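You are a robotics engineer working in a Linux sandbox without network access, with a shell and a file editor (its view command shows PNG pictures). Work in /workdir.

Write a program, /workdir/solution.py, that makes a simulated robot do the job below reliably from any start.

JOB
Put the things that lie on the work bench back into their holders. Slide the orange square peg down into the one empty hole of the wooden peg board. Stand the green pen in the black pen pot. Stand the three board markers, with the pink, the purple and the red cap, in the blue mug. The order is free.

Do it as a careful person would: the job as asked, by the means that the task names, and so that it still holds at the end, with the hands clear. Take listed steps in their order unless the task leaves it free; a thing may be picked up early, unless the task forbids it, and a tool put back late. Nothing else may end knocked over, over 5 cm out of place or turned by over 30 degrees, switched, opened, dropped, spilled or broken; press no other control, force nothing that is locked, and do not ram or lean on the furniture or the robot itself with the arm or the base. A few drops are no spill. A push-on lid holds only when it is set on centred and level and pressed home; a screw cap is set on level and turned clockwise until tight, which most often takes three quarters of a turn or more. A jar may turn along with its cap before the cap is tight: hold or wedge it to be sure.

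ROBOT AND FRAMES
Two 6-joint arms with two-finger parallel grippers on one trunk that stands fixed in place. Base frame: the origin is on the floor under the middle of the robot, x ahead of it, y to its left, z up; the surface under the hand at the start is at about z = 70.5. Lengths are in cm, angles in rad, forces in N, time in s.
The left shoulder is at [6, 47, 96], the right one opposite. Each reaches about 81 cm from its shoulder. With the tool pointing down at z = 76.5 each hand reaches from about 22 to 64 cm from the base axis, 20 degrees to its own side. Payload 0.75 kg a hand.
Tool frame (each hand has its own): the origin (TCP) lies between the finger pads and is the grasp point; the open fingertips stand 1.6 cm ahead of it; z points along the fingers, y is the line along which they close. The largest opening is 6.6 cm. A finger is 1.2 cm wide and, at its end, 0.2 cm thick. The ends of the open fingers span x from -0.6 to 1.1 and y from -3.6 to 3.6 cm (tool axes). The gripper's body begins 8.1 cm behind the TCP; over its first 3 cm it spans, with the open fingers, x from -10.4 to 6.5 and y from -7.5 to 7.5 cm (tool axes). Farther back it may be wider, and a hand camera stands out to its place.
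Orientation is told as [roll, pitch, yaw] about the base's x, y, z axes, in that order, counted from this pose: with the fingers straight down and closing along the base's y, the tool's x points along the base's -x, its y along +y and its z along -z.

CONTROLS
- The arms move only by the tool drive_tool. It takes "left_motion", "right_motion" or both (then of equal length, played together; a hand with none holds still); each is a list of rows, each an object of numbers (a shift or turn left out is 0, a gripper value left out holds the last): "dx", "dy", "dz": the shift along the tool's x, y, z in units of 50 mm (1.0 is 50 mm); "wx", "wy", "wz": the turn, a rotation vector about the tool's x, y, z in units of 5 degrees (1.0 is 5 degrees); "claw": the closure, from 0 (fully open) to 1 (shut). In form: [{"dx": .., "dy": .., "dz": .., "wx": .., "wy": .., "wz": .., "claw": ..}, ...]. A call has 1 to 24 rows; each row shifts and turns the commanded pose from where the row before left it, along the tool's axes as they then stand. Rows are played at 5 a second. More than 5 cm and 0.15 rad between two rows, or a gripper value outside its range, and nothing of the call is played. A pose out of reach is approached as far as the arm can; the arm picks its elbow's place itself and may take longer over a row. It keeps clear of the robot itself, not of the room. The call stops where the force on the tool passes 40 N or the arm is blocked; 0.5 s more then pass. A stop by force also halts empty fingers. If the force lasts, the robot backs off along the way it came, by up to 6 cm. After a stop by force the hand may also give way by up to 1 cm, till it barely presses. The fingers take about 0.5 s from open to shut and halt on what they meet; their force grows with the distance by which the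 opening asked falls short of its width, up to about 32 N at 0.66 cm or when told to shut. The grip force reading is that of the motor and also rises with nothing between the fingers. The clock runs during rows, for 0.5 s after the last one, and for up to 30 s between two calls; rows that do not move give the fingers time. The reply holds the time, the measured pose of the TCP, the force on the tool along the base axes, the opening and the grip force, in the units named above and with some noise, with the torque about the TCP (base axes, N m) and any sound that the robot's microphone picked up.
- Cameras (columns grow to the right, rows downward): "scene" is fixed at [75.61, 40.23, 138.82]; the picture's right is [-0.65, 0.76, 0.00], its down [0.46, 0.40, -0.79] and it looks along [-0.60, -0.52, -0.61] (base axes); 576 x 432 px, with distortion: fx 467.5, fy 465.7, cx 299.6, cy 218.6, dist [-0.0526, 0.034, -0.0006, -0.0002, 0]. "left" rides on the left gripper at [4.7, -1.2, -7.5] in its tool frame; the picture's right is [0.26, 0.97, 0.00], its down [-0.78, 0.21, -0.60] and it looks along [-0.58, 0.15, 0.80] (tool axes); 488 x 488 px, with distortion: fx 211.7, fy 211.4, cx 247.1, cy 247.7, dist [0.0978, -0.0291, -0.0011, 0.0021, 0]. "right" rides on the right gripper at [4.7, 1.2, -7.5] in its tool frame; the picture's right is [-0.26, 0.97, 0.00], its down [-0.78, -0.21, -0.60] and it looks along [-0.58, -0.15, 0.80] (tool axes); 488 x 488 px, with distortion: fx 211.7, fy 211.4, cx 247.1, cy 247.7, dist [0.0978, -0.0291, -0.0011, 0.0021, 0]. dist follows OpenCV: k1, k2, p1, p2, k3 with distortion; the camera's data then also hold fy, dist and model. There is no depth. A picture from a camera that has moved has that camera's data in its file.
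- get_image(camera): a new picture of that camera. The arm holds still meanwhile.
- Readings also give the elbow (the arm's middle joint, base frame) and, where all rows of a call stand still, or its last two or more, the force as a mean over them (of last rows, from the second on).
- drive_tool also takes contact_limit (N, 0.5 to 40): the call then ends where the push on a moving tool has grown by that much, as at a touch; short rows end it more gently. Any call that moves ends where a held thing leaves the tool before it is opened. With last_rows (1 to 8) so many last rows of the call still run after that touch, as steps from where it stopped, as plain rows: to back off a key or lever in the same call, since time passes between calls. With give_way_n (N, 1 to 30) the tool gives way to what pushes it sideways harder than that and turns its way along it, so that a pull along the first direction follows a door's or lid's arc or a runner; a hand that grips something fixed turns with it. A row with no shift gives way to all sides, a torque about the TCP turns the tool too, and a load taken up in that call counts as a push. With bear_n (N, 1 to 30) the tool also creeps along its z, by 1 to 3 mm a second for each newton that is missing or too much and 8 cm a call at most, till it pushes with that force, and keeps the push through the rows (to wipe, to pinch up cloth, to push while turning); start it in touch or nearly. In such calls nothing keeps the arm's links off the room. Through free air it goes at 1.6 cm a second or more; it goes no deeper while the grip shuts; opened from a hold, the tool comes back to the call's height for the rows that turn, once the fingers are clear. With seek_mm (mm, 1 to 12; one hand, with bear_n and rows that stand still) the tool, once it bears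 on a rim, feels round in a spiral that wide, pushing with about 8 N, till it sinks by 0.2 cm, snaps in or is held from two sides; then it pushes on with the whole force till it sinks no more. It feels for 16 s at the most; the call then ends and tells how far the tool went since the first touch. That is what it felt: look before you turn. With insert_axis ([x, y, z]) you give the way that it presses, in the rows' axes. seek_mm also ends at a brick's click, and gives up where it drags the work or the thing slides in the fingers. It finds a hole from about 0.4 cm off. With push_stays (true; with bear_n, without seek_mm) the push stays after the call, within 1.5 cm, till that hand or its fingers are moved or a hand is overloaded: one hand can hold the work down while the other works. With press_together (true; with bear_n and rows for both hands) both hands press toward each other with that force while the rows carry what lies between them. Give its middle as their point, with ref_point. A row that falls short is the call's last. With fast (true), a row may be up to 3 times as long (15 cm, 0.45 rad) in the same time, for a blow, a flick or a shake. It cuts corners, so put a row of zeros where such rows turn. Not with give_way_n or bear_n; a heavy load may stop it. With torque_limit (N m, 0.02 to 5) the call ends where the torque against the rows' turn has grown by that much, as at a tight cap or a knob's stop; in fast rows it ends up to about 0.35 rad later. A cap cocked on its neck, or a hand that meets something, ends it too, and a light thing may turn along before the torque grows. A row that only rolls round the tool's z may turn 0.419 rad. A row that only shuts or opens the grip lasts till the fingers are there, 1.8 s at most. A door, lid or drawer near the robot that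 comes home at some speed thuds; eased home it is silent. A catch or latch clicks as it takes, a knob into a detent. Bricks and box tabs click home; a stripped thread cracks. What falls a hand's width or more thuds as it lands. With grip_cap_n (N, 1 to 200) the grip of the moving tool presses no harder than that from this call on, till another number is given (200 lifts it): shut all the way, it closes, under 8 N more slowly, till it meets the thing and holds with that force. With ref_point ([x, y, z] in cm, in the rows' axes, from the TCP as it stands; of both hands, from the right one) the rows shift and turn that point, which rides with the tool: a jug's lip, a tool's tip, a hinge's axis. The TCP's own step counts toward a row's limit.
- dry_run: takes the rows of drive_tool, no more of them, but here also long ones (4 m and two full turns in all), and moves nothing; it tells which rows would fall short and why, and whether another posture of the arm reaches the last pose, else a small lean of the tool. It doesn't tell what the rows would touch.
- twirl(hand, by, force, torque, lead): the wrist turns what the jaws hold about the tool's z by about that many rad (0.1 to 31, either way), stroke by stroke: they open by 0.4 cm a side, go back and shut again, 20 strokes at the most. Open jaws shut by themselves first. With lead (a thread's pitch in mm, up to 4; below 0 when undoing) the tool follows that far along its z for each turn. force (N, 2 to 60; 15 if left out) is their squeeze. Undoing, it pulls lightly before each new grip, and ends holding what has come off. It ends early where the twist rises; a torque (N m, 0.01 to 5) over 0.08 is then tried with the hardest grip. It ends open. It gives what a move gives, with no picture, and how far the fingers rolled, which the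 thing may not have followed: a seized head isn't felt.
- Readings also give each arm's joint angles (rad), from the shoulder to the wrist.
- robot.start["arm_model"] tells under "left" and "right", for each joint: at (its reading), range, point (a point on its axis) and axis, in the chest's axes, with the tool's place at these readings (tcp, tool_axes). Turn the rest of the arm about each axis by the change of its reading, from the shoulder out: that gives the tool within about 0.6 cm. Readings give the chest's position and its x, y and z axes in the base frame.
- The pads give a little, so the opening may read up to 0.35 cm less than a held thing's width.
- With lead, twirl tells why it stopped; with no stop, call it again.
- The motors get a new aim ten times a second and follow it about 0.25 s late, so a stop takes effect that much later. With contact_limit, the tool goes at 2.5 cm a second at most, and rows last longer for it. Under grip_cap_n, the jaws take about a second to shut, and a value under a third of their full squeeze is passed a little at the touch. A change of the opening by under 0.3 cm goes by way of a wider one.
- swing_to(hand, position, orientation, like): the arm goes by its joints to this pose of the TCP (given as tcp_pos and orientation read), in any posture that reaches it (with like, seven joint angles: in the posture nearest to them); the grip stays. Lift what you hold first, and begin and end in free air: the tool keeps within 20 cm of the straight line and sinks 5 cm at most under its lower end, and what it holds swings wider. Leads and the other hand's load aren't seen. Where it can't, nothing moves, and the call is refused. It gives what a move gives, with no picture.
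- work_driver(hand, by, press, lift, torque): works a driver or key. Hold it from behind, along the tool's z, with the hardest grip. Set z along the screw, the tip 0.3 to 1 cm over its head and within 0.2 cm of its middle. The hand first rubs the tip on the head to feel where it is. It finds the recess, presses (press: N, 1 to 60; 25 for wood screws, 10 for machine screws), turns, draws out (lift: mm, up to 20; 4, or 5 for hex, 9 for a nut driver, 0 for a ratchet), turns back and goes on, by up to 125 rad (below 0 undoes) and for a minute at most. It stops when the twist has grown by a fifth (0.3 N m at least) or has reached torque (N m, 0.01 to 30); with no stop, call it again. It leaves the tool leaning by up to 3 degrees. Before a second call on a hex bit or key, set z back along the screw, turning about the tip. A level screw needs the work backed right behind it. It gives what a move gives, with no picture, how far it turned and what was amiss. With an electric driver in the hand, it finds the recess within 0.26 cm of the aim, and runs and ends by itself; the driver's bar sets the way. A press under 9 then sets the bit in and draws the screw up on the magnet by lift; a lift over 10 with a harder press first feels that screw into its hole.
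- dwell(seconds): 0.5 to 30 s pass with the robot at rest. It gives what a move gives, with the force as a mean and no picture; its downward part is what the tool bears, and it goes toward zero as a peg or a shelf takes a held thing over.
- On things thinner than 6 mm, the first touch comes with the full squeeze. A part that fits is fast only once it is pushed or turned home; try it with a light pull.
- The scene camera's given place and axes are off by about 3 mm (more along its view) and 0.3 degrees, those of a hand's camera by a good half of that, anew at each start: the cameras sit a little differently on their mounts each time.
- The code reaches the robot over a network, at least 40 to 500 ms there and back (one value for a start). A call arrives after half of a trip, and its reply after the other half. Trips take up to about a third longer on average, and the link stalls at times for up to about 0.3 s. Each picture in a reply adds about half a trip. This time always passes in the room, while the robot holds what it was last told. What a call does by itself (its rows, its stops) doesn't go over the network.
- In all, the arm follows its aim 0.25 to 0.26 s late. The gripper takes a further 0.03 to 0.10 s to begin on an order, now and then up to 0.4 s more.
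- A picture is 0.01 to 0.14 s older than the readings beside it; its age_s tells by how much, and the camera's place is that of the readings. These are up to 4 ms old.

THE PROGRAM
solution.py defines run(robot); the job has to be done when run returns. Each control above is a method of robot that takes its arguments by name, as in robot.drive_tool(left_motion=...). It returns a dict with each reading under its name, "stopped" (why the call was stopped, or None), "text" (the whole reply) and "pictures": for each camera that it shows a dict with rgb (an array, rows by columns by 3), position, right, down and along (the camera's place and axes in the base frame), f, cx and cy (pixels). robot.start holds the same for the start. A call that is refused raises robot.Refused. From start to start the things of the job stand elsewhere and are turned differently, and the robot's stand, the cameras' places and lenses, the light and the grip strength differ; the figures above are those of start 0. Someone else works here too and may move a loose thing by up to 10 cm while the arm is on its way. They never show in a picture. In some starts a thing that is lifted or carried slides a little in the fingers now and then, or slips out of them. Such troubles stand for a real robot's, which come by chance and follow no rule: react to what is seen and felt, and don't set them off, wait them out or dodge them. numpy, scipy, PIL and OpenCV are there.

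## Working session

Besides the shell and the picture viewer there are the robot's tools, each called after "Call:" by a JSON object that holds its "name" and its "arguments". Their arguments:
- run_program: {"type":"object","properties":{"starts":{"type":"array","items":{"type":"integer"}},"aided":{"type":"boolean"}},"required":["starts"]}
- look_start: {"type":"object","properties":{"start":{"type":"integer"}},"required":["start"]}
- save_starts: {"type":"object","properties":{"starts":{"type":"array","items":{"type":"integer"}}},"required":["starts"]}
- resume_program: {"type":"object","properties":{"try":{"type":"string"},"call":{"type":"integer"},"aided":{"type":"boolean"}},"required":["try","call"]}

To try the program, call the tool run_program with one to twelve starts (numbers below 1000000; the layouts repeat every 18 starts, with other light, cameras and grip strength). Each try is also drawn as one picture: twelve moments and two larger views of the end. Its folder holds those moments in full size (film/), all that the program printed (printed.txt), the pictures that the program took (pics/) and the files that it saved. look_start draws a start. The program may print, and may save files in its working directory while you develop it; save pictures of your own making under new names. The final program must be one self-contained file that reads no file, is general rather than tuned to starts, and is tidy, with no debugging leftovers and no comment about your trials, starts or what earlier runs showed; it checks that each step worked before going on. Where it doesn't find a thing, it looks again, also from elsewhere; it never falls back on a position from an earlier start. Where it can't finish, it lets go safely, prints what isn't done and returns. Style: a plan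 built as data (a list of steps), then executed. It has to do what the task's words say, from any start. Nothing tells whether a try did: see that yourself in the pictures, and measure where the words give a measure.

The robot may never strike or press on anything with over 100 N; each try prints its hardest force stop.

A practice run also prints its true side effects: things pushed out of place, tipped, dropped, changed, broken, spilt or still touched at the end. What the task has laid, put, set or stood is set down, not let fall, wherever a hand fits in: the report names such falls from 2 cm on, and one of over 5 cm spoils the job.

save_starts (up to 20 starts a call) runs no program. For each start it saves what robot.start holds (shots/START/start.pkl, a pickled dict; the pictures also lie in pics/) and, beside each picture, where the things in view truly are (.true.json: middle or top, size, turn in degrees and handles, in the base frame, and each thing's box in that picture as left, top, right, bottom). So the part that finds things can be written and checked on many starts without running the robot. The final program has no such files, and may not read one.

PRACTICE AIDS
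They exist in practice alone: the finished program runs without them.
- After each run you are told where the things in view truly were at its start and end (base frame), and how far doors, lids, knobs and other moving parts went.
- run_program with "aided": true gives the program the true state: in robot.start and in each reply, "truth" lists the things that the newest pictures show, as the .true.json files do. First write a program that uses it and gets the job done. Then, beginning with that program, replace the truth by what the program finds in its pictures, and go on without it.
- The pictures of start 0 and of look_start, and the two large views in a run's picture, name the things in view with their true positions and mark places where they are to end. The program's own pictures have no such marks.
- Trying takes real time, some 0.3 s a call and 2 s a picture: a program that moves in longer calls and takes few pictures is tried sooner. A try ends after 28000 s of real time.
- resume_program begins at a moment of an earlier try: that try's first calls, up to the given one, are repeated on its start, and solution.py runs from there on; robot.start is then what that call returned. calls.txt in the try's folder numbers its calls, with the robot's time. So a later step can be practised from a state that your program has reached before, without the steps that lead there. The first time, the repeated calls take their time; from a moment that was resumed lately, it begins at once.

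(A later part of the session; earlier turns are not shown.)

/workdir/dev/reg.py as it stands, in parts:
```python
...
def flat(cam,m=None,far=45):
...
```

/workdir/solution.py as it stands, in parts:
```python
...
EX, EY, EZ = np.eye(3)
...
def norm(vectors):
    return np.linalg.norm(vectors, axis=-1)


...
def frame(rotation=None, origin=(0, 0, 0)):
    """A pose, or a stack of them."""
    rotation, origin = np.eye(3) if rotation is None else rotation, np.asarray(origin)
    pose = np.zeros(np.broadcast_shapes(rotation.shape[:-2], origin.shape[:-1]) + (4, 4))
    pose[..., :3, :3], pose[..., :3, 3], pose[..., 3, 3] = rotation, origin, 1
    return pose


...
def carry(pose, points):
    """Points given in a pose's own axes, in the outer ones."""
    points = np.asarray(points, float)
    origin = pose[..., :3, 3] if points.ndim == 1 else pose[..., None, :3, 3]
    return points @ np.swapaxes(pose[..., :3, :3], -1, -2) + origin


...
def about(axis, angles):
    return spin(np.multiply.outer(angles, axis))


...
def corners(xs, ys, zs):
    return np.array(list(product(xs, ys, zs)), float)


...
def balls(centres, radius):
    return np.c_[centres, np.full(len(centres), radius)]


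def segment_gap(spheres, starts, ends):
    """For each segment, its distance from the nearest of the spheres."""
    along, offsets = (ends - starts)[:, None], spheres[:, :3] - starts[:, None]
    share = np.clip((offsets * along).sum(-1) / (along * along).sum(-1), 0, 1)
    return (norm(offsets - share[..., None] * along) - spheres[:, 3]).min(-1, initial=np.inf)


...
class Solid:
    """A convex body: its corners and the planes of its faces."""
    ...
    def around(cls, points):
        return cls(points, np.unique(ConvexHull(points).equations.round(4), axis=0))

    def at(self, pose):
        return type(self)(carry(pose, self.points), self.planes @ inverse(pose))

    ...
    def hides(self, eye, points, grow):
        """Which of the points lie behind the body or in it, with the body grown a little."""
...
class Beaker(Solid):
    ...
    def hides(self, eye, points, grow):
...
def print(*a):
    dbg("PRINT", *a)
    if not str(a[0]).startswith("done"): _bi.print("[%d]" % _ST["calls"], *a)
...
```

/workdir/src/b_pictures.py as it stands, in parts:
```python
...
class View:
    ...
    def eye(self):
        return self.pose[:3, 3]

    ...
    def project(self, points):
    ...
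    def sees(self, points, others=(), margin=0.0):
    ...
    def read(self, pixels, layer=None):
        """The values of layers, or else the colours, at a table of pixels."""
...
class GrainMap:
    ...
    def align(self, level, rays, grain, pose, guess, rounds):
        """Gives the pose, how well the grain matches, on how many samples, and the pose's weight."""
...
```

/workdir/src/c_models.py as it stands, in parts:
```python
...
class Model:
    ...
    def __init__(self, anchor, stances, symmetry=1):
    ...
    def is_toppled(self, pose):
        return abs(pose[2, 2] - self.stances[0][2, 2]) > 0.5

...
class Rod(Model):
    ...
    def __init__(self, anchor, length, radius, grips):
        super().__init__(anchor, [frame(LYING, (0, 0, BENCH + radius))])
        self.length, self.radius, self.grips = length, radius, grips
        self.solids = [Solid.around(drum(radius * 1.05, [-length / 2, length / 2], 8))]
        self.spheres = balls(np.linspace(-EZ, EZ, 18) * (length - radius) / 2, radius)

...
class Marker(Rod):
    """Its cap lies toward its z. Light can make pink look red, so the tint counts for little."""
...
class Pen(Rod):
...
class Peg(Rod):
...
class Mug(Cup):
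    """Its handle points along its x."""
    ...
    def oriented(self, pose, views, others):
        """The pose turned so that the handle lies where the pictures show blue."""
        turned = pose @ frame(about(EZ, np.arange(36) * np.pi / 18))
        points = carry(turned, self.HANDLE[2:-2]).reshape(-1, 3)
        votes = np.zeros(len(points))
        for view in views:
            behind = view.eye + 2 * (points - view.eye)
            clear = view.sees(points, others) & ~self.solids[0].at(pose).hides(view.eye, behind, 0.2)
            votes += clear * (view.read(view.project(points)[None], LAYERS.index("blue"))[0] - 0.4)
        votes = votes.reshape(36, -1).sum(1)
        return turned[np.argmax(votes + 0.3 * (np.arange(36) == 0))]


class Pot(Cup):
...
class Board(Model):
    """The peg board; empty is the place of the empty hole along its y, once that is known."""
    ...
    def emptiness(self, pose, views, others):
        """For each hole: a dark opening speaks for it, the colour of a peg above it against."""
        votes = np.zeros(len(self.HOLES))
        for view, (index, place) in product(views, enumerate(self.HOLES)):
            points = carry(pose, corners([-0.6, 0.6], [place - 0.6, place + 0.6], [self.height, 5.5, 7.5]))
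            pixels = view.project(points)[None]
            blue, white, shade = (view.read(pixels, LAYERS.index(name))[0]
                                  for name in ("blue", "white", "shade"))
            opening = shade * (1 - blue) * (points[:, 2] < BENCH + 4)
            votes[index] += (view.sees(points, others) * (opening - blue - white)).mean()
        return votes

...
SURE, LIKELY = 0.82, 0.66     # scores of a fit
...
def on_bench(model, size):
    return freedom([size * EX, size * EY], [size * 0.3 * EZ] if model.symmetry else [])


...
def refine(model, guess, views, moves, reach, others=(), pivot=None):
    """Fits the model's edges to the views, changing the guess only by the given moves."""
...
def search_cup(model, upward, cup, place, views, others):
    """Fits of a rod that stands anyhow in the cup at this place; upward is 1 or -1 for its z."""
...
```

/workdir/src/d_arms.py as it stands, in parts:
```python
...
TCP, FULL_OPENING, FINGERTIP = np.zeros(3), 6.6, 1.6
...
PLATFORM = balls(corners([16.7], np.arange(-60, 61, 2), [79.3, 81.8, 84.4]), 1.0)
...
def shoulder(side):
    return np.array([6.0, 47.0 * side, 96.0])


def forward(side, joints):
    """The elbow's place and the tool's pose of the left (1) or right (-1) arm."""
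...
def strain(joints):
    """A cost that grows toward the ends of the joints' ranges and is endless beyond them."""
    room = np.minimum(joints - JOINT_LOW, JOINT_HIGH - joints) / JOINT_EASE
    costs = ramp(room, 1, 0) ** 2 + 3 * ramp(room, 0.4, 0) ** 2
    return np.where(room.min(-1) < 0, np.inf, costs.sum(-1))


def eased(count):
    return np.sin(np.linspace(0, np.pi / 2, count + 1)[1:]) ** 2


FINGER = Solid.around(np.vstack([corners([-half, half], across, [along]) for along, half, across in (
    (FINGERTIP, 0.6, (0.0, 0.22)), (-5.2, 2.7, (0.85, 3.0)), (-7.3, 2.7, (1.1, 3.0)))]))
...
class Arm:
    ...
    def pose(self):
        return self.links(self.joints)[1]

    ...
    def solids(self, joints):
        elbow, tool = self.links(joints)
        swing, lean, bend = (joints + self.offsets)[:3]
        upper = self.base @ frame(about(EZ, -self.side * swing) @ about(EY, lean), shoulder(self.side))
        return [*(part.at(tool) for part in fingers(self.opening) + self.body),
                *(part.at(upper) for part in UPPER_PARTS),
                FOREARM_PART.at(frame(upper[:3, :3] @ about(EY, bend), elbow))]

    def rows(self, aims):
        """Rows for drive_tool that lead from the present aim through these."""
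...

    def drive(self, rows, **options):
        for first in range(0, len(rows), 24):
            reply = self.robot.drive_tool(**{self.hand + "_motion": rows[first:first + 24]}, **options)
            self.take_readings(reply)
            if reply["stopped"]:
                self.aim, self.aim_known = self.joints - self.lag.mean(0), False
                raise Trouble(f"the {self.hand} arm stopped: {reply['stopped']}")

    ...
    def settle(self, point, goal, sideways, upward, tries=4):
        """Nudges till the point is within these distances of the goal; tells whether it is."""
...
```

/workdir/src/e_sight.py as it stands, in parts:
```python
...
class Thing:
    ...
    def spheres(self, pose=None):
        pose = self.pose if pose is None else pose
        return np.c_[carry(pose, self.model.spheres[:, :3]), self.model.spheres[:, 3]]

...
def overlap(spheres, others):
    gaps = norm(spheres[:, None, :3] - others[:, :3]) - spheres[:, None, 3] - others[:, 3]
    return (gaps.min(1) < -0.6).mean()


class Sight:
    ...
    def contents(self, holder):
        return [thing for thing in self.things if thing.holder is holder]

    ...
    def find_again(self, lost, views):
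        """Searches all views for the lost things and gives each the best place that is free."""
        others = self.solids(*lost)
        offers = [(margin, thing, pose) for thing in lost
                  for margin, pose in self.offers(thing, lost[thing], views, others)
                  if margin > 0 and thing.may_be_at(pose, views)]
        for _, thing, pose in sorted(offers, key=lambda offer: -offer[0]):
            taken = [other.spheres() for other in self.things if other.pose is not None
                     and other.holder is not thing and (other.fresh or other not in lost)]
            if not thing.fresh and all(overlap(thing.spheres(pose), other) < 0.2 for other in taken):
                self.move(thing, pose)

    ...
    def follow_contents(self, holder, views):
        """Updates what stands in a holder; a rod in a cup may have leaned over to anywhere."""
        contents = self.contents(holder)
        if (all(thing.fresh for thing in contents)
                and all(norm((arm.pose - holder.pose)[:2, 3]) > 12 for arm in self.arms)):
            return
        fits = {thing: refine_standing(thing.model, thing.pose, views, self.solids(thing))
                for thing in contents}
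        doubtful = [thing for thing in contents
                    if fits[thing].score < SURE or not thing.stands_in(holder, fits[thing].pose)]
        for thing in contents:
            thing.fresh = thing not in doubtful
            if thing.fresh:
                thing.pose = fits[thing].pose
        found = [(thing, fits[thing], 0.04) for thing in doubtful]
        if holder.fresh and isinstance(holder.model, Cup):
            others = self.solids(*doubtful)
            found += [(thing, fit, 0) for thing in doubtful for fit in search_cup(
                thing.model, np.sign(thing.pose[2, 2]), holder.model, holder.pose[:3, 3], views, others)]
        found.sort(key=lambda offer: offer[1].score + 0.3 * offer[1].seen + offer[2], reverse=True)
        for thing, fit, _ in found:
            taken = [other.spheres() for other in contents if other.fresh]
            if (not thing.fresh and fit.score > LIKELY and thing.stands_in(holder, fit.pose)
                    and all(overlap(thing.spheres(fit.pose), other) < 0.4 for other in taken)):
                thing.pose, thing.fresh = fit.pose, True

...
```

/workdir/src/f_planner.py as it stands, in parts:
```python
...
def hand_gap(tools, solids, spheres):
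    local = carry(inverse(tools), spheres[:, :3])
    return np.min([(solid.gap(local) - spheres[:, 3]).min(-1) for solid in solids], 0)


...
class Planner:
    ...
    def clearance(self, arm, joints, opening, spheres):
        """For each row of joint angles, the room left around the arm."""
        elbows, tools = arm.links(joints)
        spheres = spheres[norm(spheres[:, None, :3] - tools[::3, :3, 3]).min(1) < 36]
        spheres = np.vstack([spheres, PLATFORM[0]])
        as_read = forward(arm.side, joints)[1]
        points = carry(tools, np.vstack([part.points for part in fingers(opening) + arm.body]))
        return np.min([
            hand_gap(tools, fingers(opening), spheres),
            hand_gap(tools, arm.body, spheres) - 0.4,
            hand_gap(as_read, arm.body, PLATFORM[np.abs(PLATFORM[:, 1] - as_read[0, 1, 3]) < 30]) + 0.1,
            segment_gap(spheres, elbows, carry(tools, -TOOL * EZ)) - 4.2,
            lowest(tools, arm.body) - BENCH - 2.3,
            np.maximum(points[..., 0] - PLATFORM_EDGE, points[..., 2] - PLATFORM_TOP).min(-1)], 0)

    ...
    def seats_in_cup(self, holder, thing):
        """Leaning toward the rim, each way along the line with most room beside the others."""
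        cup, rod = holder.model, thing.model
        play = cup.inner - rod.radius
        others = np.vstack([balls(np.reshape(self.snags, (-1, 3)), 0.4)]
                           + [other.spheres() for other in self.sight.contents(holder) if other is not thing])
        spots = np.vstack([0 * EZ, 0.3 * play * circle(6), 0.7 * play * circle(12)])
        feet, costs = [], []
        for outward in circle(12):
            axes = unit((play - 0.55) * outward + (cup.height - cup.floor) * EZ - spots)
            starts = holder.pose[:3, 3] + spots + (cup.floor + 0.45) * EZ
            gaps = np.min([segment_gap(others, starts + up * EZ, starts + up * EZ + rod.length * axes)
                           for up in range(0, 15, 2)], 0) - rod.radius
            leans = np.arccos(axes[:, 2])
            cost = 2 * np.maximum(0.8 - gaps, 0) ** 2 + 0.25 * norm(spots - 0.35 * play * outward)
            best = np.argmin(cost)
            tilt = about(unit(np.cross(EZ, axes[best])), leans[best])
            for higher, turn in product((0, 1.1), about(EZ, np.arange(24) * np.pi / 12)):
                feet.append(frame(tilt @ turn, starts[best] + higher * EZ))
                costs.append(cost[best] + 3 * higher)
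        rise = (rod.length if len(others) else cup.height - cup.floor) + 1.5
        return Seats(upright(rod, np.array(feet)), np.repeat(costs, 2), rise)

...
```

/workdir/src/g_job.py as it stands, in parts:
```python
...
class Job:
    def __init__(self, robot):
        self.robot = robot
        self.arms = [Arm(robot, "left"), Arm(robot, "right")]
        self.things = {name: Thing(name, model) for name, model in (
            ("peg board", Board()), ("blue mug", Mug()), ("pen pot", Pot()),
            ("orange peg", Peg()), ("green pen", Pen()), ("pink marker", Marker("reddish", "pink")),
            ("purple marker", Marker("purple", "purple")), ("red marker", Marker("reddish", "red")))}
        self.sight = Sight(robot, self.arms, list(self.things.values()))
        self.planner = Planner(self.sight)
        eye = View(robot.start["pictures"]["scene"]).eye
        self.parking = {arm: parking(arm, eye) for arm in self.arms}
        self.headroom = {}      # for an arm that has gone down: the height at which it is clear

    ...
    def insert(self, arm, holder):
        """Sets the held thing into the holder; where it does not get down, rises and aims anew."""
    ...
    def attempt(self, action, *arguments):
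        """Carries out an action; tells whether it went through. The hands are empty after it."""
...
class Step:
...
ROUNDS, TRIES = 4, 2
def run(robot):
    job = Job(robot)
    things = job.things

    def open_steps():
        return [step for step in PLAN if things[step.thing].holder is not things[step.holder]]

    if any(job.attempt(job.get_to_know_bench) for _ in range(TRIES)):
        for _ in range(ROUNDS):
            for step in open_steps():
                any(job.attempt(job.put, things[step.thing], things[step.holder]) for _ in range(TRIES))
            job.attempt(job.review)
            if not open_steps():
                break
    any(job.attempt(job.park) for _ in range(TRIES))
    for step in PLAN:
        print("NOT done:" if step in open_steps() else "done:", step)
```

```bash
cd /workdir && awk 'length > 100 {printf "%s:%d (%d): %s\n", FILENAME, FNR, length, $0}' src/[a-y]_*.py; python -m pyflakes dev/sol.py 2>&1 | head; python -m pycodestyle --version 2>&1 | head -1
```

```text
src/b_pictures.py:200 (101):         """Gives the pose, how well the grain matches, on how many samples, and the pose's weight."""
src/b_pictures.py:230 (101):         tries = [self.align(0, rays, grain, frame(turns[i] @ guess[:3, :3], guess[:3, 3]), guess, 12)
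src/c_models.py:143 (103):         super().__init__(("green", 2 * EZ), 14.2, 0.5, [(-1, 2.2, 0.0), (-1, 2.9, 0.3), (1, 3.0, 1.5)])
src/c_models.py:203 (101):             clear = view.sees(points, others) & ~self.solids[0].at(pose).hides(view.eye, behind, 0.2)
src/c_models.py:236 (106):         self.spheres = balls(corners(np.linspace(-3, 3, 5), np.linspace(-8.5, 8.5, 13), [top - 0.6]), 0.7)
src/c_models.py:259 (107):             points = carry(pose, corners([-0.6, 0.6], [place - 0.6, place + 0.6], [self.height, 5.5, 7.5]))
src/c_models.py:349 (102):         fill += view.read(view.project(spots)[None], colours)[0] @ counted, counted[counted > 0].sum()
src/c_models.py:480 (102):     """Fits of a rod that lies on or leans against something, from where two views show its colour."""
src/c_models.py:513 (105):         slip, turn, depth = corners(np.arange(-3, 3.1, 0.5), np.arange(-22, 23) * 0.07, [-0.6, 0, 0.6]).T
src/d_arms.py:60 (101): FINGER = Solid.around(np.vstack([corners([-half, half], across, [along]) for along, half, across in (
src/d_arms.py:69 (101):     return [FINGER.at(frame(about(EZ, turn)) @ frame(None, opening / 2 * EY)) for turn in (0, np.pi)]
src/d_arms.py:117 (103):         upper = self.base @ frame(about(EZ, -self.side * swing) @ about(EY, lean), shoulder(self.side))
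src/d_arms.py:135 (103):             reply = self.robot.drive_tool(**{self.hand + "_motion": rows[first:first + 24]}, **options)
src/d_arms.py:192 (101):         """Sinks the last bit to the goal; where the fingers meet something, stops pressing on it."""
src/d_arms.py:206 (103):                                     orientation=angles.tolist(), like=np.insert(joints, 2, 0).tolist())
src/d_arms.py:223 (102):     SPREAD = np.array(2 * ([0.05] * 6 + [0.15] * 3 + [0.003] * 3) + [0.6] * 3 + [0.005] * 3 + [0.012])
src/e_sight.py:146 (103):         # In one picture a standing peg can look like a lying one; it is safer to take it for standing.
src/e_sight.py:147 (103):         offers = [(fit.score - (LIKELY if gone else SURE) - 0.1 * model.is_toppled(fit.pose), fit.pose)
src/e_sight.py:170 (101):             if not thing.fresh and all(overlap(thing.spheres(pose), other) < 0.2 for other in taken):
src/e_sight.py:200 (105):                 thing.model, np.sign(thing.pose[2, 2]), holder.model, holder.pose[:3, 3], views, others)]
src/e_sight.py:218 (104):         """Measures the held thing against the holder right beside it, on which the views are pinned."""
src/e_sight.py:220 (109):         fit = refine(holder.model, holder.pose, views, on_bench(holder.model, 0.3), 0.3, self.solids(holder))
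src/f_planner.py:84 (104):             hand_gap(as_read, arm.body, PLATFORM[np.abs(PLATFORM[:, 1] - as_read[0, 1, 3]) < 30]) + 0.1,
src/f_planner.py:129 (101):         """The best way to leave a thing that is held with this grip on one of the seats, or None."""
src/f_planner.py:168 (110):                            + [other.spheres() for other in self.sight.contents(holder) if other is not thing])
src/f_planner.py:174 (102):             gaps = np.min([segment_gap(others, starts + up * EZ, starts + up * EZ + rod.length * axes)
src/f_planner.py:198 (106):         gaps = segment_gap(spheres * [1, 1, 0, 1], *np.moveaxis(ends * [1, 1, 1e-3], 1, 0)) - model.radius
src/f_planner.py:231 (104):         costs = strain(joints) + 2 * tilt * (1 - np.cos(heading - turn)) + np.abs(tilt - 0.3 - turn / 4)
src/f_planner.py:250 (106):                 path.extend(start + eased(count)[:, None] * (end - start) if (end != start).any() else [])
src/g_job.py:17 (105):     """The joint angles, of those to wait in, at which the arm hides least of the bench from this eye."""
src/g_job.py:42 (101):             ("purple marker", Marker("purple", "purple")), ("red marker", Marker("reddish", "red")))}
src/g_job.py:90 (102):         """Arms and joint angles to look from: first down at where the things were, then all round."""
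src/g_job.py:188 (102):         """Goes straight down in stages to this height above the seat; stops at what is in the way."""
src/g_job.py:193 (101):             if not arm.settle(foot, goal, 0.25, 0.3, 2) and norm(carry(arm.pose, foot) - goal) > 0.6:
src/g_job.py:358 (104):                 any(job.attempt(job.put, things[step.thing], things[step.holder]) for _ in range(TRIES))
python3.13: No module named pyflakes
python3.13: No module named pycodestyle
```

```bash
cd /workdir && cp -r src /tmp/src_before && cat > /tmp/tidy.py <<'EOF'
import pathlib
def sub(name, *pairs):
    p = pathlib.Path("/workdir/src") / name
    s = p.read_text()
    for old, new in pairs:
        assert s.count(old) == 1, (name, old, s.count(old))
        s = s.replace(old, new)
    p.write_text(s)

sub("b_pictures.py",
 ('''"""Gives the pose, how well the grain matches, on how many samples, and the pose's weight."""''',
  '''"""Gives the pose, how well the grain matches, on how many samples, and their weight."""'''),
 ('''        tries = [self.align(0, rays, grain, frame(turns[i] @ guess[:3, :3], guess[:3, 3]), guess, 12)
                 for i in np.argsort(-scores)[:span]]
''','''        starts = frame(turns[np.argsort(-scores)[:span]] @ guess[:3, :3], guess[:3, 3])
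        tries = [self.align(0, rays, grain, start, guess, 12) for start in starts]
'''))

sub("c_models.py",
 ('''        super().__init__(("green", 2 * EZ), 14.2, 0.5, [(-1, 2.2, 0.0), (-1, 2.9, 0.3), (1, 3.0, 1.5)])
''','''        super().__init__(("green", 2 * EZ), 14.2, 0.5,
                         [(-1, 2.2, 0.0), (-1, 2.9, 0.3), (1, 3.0, 1.5)])
'''),
 ('''        votes = np.zeros(len(points))
        for view in views:
            behind = view.eye + 2 * (points - view.eye)
            clear = view.sees(points, others) & ~self.solids[0].at(pose).hides(view.eye, behind, 0.2)
''','''        votes, body = np.zeros(len(points)), self.solids[0].at(pose)
        for view in views:
            behind = view.eye + 2 * (points - view.eye)
            clear = view.sees(points, others) & ~body.hides(view.eye, behind, 0.2)
'''),
 ('''        self.spheres = balls(corners(np.linspace(-3, 3, 5), np.linspace(-8.5, 8.5, 13), [top - 0.6]), 0.7)
''','''        self.spheres = balls(
            corners(np.linspace(-3, 3, 5), np.linspace(-8.5, 8.5, 13), [top - 0.6]), 0.7)
'''),
 ('''        votes = np.zeros(len(self.HOLES))
        for view, (index, place) in product(views, enumerate(self.HOLES)):
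            points = carry(pose, corners([-0.6, 0.6], [place - 0.6, place + 0.6], [self.height, 5.5, 7.5]))
''','''        votes, heights = np.zeros(len(self.HOLES)), [self.height, 5.5, 7.5]
        for view, (index, place) in product(views, enumerate(self.HOLES)):
            points = carry(pose, corners([-0.6, 0.6], [place - 0.6, place + 0.6], heights))
'''),
 ('''        fill += view.read(view.project(spots)[None], colours)[0] @ counted, counted[counted > 0].sum()
''','''        shown = view.read(view.project(spots)[None], colours)[0]
        fill += shown @ counted, counted[counted > 0].sum()
'''),
 ('''"""Fits of a rod that lies on or leans against something, from where two views show its colour."""''',
  '''"""Fits of a rod that lies or leans on something, from where two views show its colour."""'''),
 ('''        slip, turn, depth = corners(np.arange(-3, 3.1, 0.5), np.arange(-22, 23) * 0.07, [-0.6, 0, 0.6]).T
''','''        slip, turn, depth = corners(np.arange(-3, 3.1, 0.5), np.arange(-22, 23) * 0.07,
                                    [-0.6, 0, 0.6]).T
'''))

sub("d_arms.py",
 ('''FINGER = Solid.around(np.vstack([corners([-half, half], across, [along]) for along, half, across in (
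    (FINGERTIP, 0.6, (0.0, 0.22)), (-5.2, 2.7, (0.85, 3.0)), (-7.3, 2.7, (1.1, 3.0)))]))
''','''FINGER = Solid.around(np.vstack([corners([-0.6, 0.6], [0.0, 0.22], [FINGERTIP]),
                                 corners([-2.7, 2.7], [0.85, 3.0], [-5.2]),
                                 corners([-2.7, 2.7], [1.1, 3.0], [-7.3])]))
'''),
 ('''    return [FINGER.at(frame(about(EZ, turn)) @ frame(None, opening / 2 * EY)) for turn in (0, np.pi)]
''','''    return [FINGER.at(frame(about(EZ, turn)) @ frame(None, opening / 2 * EY))
            for turn in (0, np.pi)]
'''),
 ('''        upper = self.base @ frame(about(EZ, -self.side * swing) @ about(EY, lean), shoulder(self.side))
''','''        turn = about(EZ, -self.side * swing) @ about(EY, lean)
        upper = self.base @ frame(turn, shoulder(self.side))
'''),
 ('''            reply = self.robot.drive_tool(**{self.hand + "_motion": rows[first:first + 24]}, **options)
''','''            reply = self.robot.drive_tool(**{self.hand + "_motion": rows[first:first + 24]})
'''),
 ('''    def drive(self, rows, **options):''', '''    def drive(self, rows):'''),
 ('''"""Sinks the last bit to the goal; where the fingers meet something, stops pressing on it."""''',
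  '''"""Sinks the last bit to the goal; where the fingers meet something, stops pressing."""'''),
 ('''                                    orientation=angles.tolist(), like=np.insert(joints, 2, 0).tolist())
''','''                                    orientation=angles.tolist(),
                                    like=np.insert(joints, 2, 0).tolist())
'''),
 ('''    SPREAD = np.array(2 * ([0.05] * 6 + [0.15] * 3 + [0.003] * 3) + [0.6] * 3 + [0.005] * 3 + [0.012])
''','''    SPREAD = np.array(2 * ([0.05] * 6 + [0.15] * 3 + [0.003] * 3)   # each arm's joints and mount
                      + [0.6] * 3 + [0.005] * 3 + [0.012])          # the robot's place; the scale
'''))

sub("e_sight.py",
 ('''        # In one picture a standing peg can look like a lying one; it is safer to take it for standing.
        offers = [(fit.score - (LIKELY if gone else SURE) - 0.1 * model.is_toppled(fit.pose), fit.pose)
                  for fit in fits]
''','''        needed = LIKELY if gone else SURE
        # In one picture a standing peg can look like a lying one; standing is the safer guess.
        offers = [(fit.score - needed - 0.1 * model.is_toppled(fit.pose), fit.pose) for fit in fits]
'''),
 ('''            taken = [other.spheres() for other in self.things if other.pose is not None
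                     and other.holder is not thing and (other.fresh or other not in lost)]
            if not thing.fresh and all(overlap(thing.spheres(pose), other) < 0.2 for other in taken):
''','''            taken = [other.spheres() for other in self.things if other.pose is not None
                     and other.holder is not thing and (other.fresh or other not in lost)]
            if not thing.fresh and all(overlap(thing.spheres(pose), room) < 0.2 for room in taken):
'''),
 ('''                    and all(overlap(thing.spheres(fit.pose), other) < 0.4 for other in taken)):''',
  '''                    and all(overlap(thing.spheres(fit.pose), room) < 0.4 for room in taken)):'''),
 ('''            others = self.solids(*doubtful)
            found += [(thing, fit, 0) for thing in doubtful for fit in search_cup(
                thing.model, np.sign(thing.pose[2, 2]), holder.model, holder.pose[:3, 3], views, others)]
''','''            place, others = holder.pose[:3, 3], self.solids(*doubtful)
            found += [(thing, fit, 0) for thing in doubtful for fit in search_cup(
                thing.model, np.sign(thing.pose[2, 2]), holder.model, place, views, others)]
'''),
 ('''"""Measures the held thing against the holder right beside it, on which the views are pinned."""''',
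  '''"""Measures the held thing against the holder beside it, on which the views are pinned."""'''),
 ('''        fit = refine(holder.model, holder.pose, views, on_bench(holder.model, 0.3), 0.3, self.solids(holder))
''','''        moves = on_bench(holder.model, 0.3)
        fit = refine(holder.model, holder.pose, views, moves, 0.3, self.solids(holder))
'''))

sub("f_planner.py",
 ('''        as_read = forward(arm.side, joints)[1]
''','''        as_read = forward(arm.side, joints)[1]
        platform = PLATFORM[np.abs(PLATFORM[:, 1] - as_read[0, 1, 3]) < 30]
'''),
 ('''            hand_gap(as_read, arm.body, PLATFORM[np.abs(PLATFORM[:, 1] - as_read[0, 1, 3]) < 30]) + 0.1,
''','''            hand_gap(as_read, arm.body, platform) + 0.1,
'''),
 ('''"""The best way to leave a thing that is held with this grip on one of the seats, or None."""''',
  '''"""The best way to leave a thing, held with this grip, on one of the seats, or None."""'''),
 ('''        others = np.vstack([balls(np.reshape(self.snags, (-1, 3)), 0.4)]
                           + [other.spheres() for other in self.sight.contents(holder) if other is not thing])
''','''        others = [other.spheres() for other in self.sight.contents(holder) if other is not thing]
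        others = np.vstack([balls(np.reshape(self.snags, (-1, 3)), 0.4), *others])
'''),
 ('''            gaps = np.min([segment_gap(others, starts + up * EZ, starts + up * EZ + rod.length * axes)
''','''            heads = starts + rod.length * axes
            gaps = np.min([segment_gap(others, starts + up * EZ, heads + up * EZ)
'''),
 ('''        gaps = segment_gap(spheres * [1, 1, 0, 1], *np.moveaxis(ends * [1, 1, 1e-3], 1, 0)) - model.radius
''','''        flat = ends * [1, 1, 1e-3]
        gaps = segment_gap(spheres * [1, 1, 0, 1], flat[:, 0], flat[:, 1]) - model.radius
'''),
 ('''        costs = strain(joints) + 2 * tilt * (1 - np.cos(heading - turn)) + np.abs(tilt - 0.3 - turn / 4)
''','''        costs = (strain(joints) + 2 * tilt * (1 - np.cos(heading - turn))
                 + np.abs(tilt - 0.3 - turn / 4))
'''),
 ('''                path.extend(start + eased(count)[:, None] * (end - start) if (end != start).any() else [])
''','''                if (end != start).any():
                    path.extend(start + eased(count)[:, None] * (end - start))
'''))

sub("g_job.py",
 ('''"""The joint angles, of those to wait in, at which the arm hides least of the bench from this eye."""''',
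  '''"""Of the joint angles to wait in, those that hide least of the bench from this eye."""'''),
 ('''            ("peg board", Board()), ("blue mug", Mug()), ("pen pot", Pot()),
            ("orange peg", Peg()), ("green pen", Pen()), ("pink marker", Marker("reddish", "pink")),
            ("purple marker", Marker("purple", "purple")), ("red marker", Marker("reddish", "red")))}
''','''            ("peg board", Board()), ("blue mug", Mug()), ("pen pot", Pot()),
            ("orange peg", Peg()), ("green pen", Pen()),
            ("pink marker", Marker("reddish", "pink")),
            ("purple marker", Marker("purple", "purple")),
            ("red marker", Marker("reddish", "red")))}
'''),
 ('''"""Arms and joint angles to look from: first down at where the things were, then all round."""''',
  '''"""Arms and joint angles to look from: down at where the things were, then all round."""'''),
 ('''"""Goes straight down in stages to this height above the seat; stops at what is in the way."""''',
  '''"""Goes straight down in stages to this height above the seat; stops at an obstacle."""'''),
 ('''            if not arm.settle(foot, goal, 0.25, 0.3, 2) and norm(carry(arm.pose, foot) - goal) > 0.6:
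''','''            arm.settle(foot, goal, 0.25, 0.3, 2)
            if norm(carry(arm.pose, foot) - goal) > 0.6:
'''),
 ('''    if any(job.attempt(job.get_to_know_bench) for _ in range(TRIES)):
        for _ in range(ROUNDS):
            for step in open_steps():
                any(job.attempt(job.put, things[step.thing], things[step.holder]) for _ in range(TRIES))
            job.attempt(job.review)
            if not open_steps():
                break
    any(job.attempt(job.park) for _ in range(TRIES))
''','''    def persist(action, *arguments):
        return any(job.attempt(action, *arguments) for _ in range(TRIES))

    if persist(job.get_to_know_bench):
        for _ in range(ROUNDS):
            for step in open_steps():
                persist(job.put, things[step.thing], things[step.holder])
            job.attempt(job.review)
            if not open_steps():
                break
    persist(job.park)
'''))
EOF
python /tmp/tidy.py && grep -n "drive(" src/*.py && dev/build.sh && awk 'length > 100 {printf "%s:%d (%d): %s\n", FILENAME, FNR, length, $0}' solution.py; python - <<'EOF'
import ast, re, collections
src = open('/workdir/solution.py').read()
tree = ast.parse(src)
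names = collections.Counter(re.findall(r'[A-Za-z_]\w*', src))
for node in ast.walk(tree):
    if isinstance(node, (ast.FunctionDef, ast.ClassDef)) and names[node.name] < 2 and not node.name.startswith('__'):
        print('unused def', node.name)
    if isinstance(node, ast.Name) and isinstance(node.ctx, ast.Store) and names[node.id] < 2:
        print('unused name', node.id, node.lineno)
    if isinstance(node, ast.Attribute) and isinstance(node.ctx, ast.Store) and names[node.attr] < 2:
        print('unused attr', node.attr, node.lineno)
    if isinstance(node, (ast.Import, ast.ImportFrom)):
        for a in node.names:
            n = (a.asname or a.name)
            if names[n] < 2: print('unused import', n)
# locals assigned and never read
for f in ast.walk(tree):
    if isinstance(f, ast.FunctionDef):
        st = {n.id for n in ast.walk(f) if isinstance(n, ast.Name) and isinstance(n.ctx, ast.Store)} | {a.arg for a in f.args.args}
        ld = {n.id for n in ast.walk(f) if isinstance(n, ast.Name) and isinstance(n.ctx, ast.Load)}
        u = st - ld - {'_', 'self'}
        if u: print('unread in', f.name, u)
print(len(src.splitlines()), 'lines')
EOF
grep -n -i "debug\|dbg\|truth\|open(\|pickle\|trial\|start [0-9]" solution.py
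```

```text
src/d_arms.py:136:    def drive(self, rows):
src/d_arms.py:158:        self.drive(rows)
src/d_arms.py:202:        self.drive(rows)
src/d_arms.py:219:        self.drive([{"claw": float(np.clip(1 - width / FULL_OPENING, 0, 1))}
unused def run
unread in spots_for {'view'}
unread in looks_right {'others', 'pose', 'views'}
2085 lines
```

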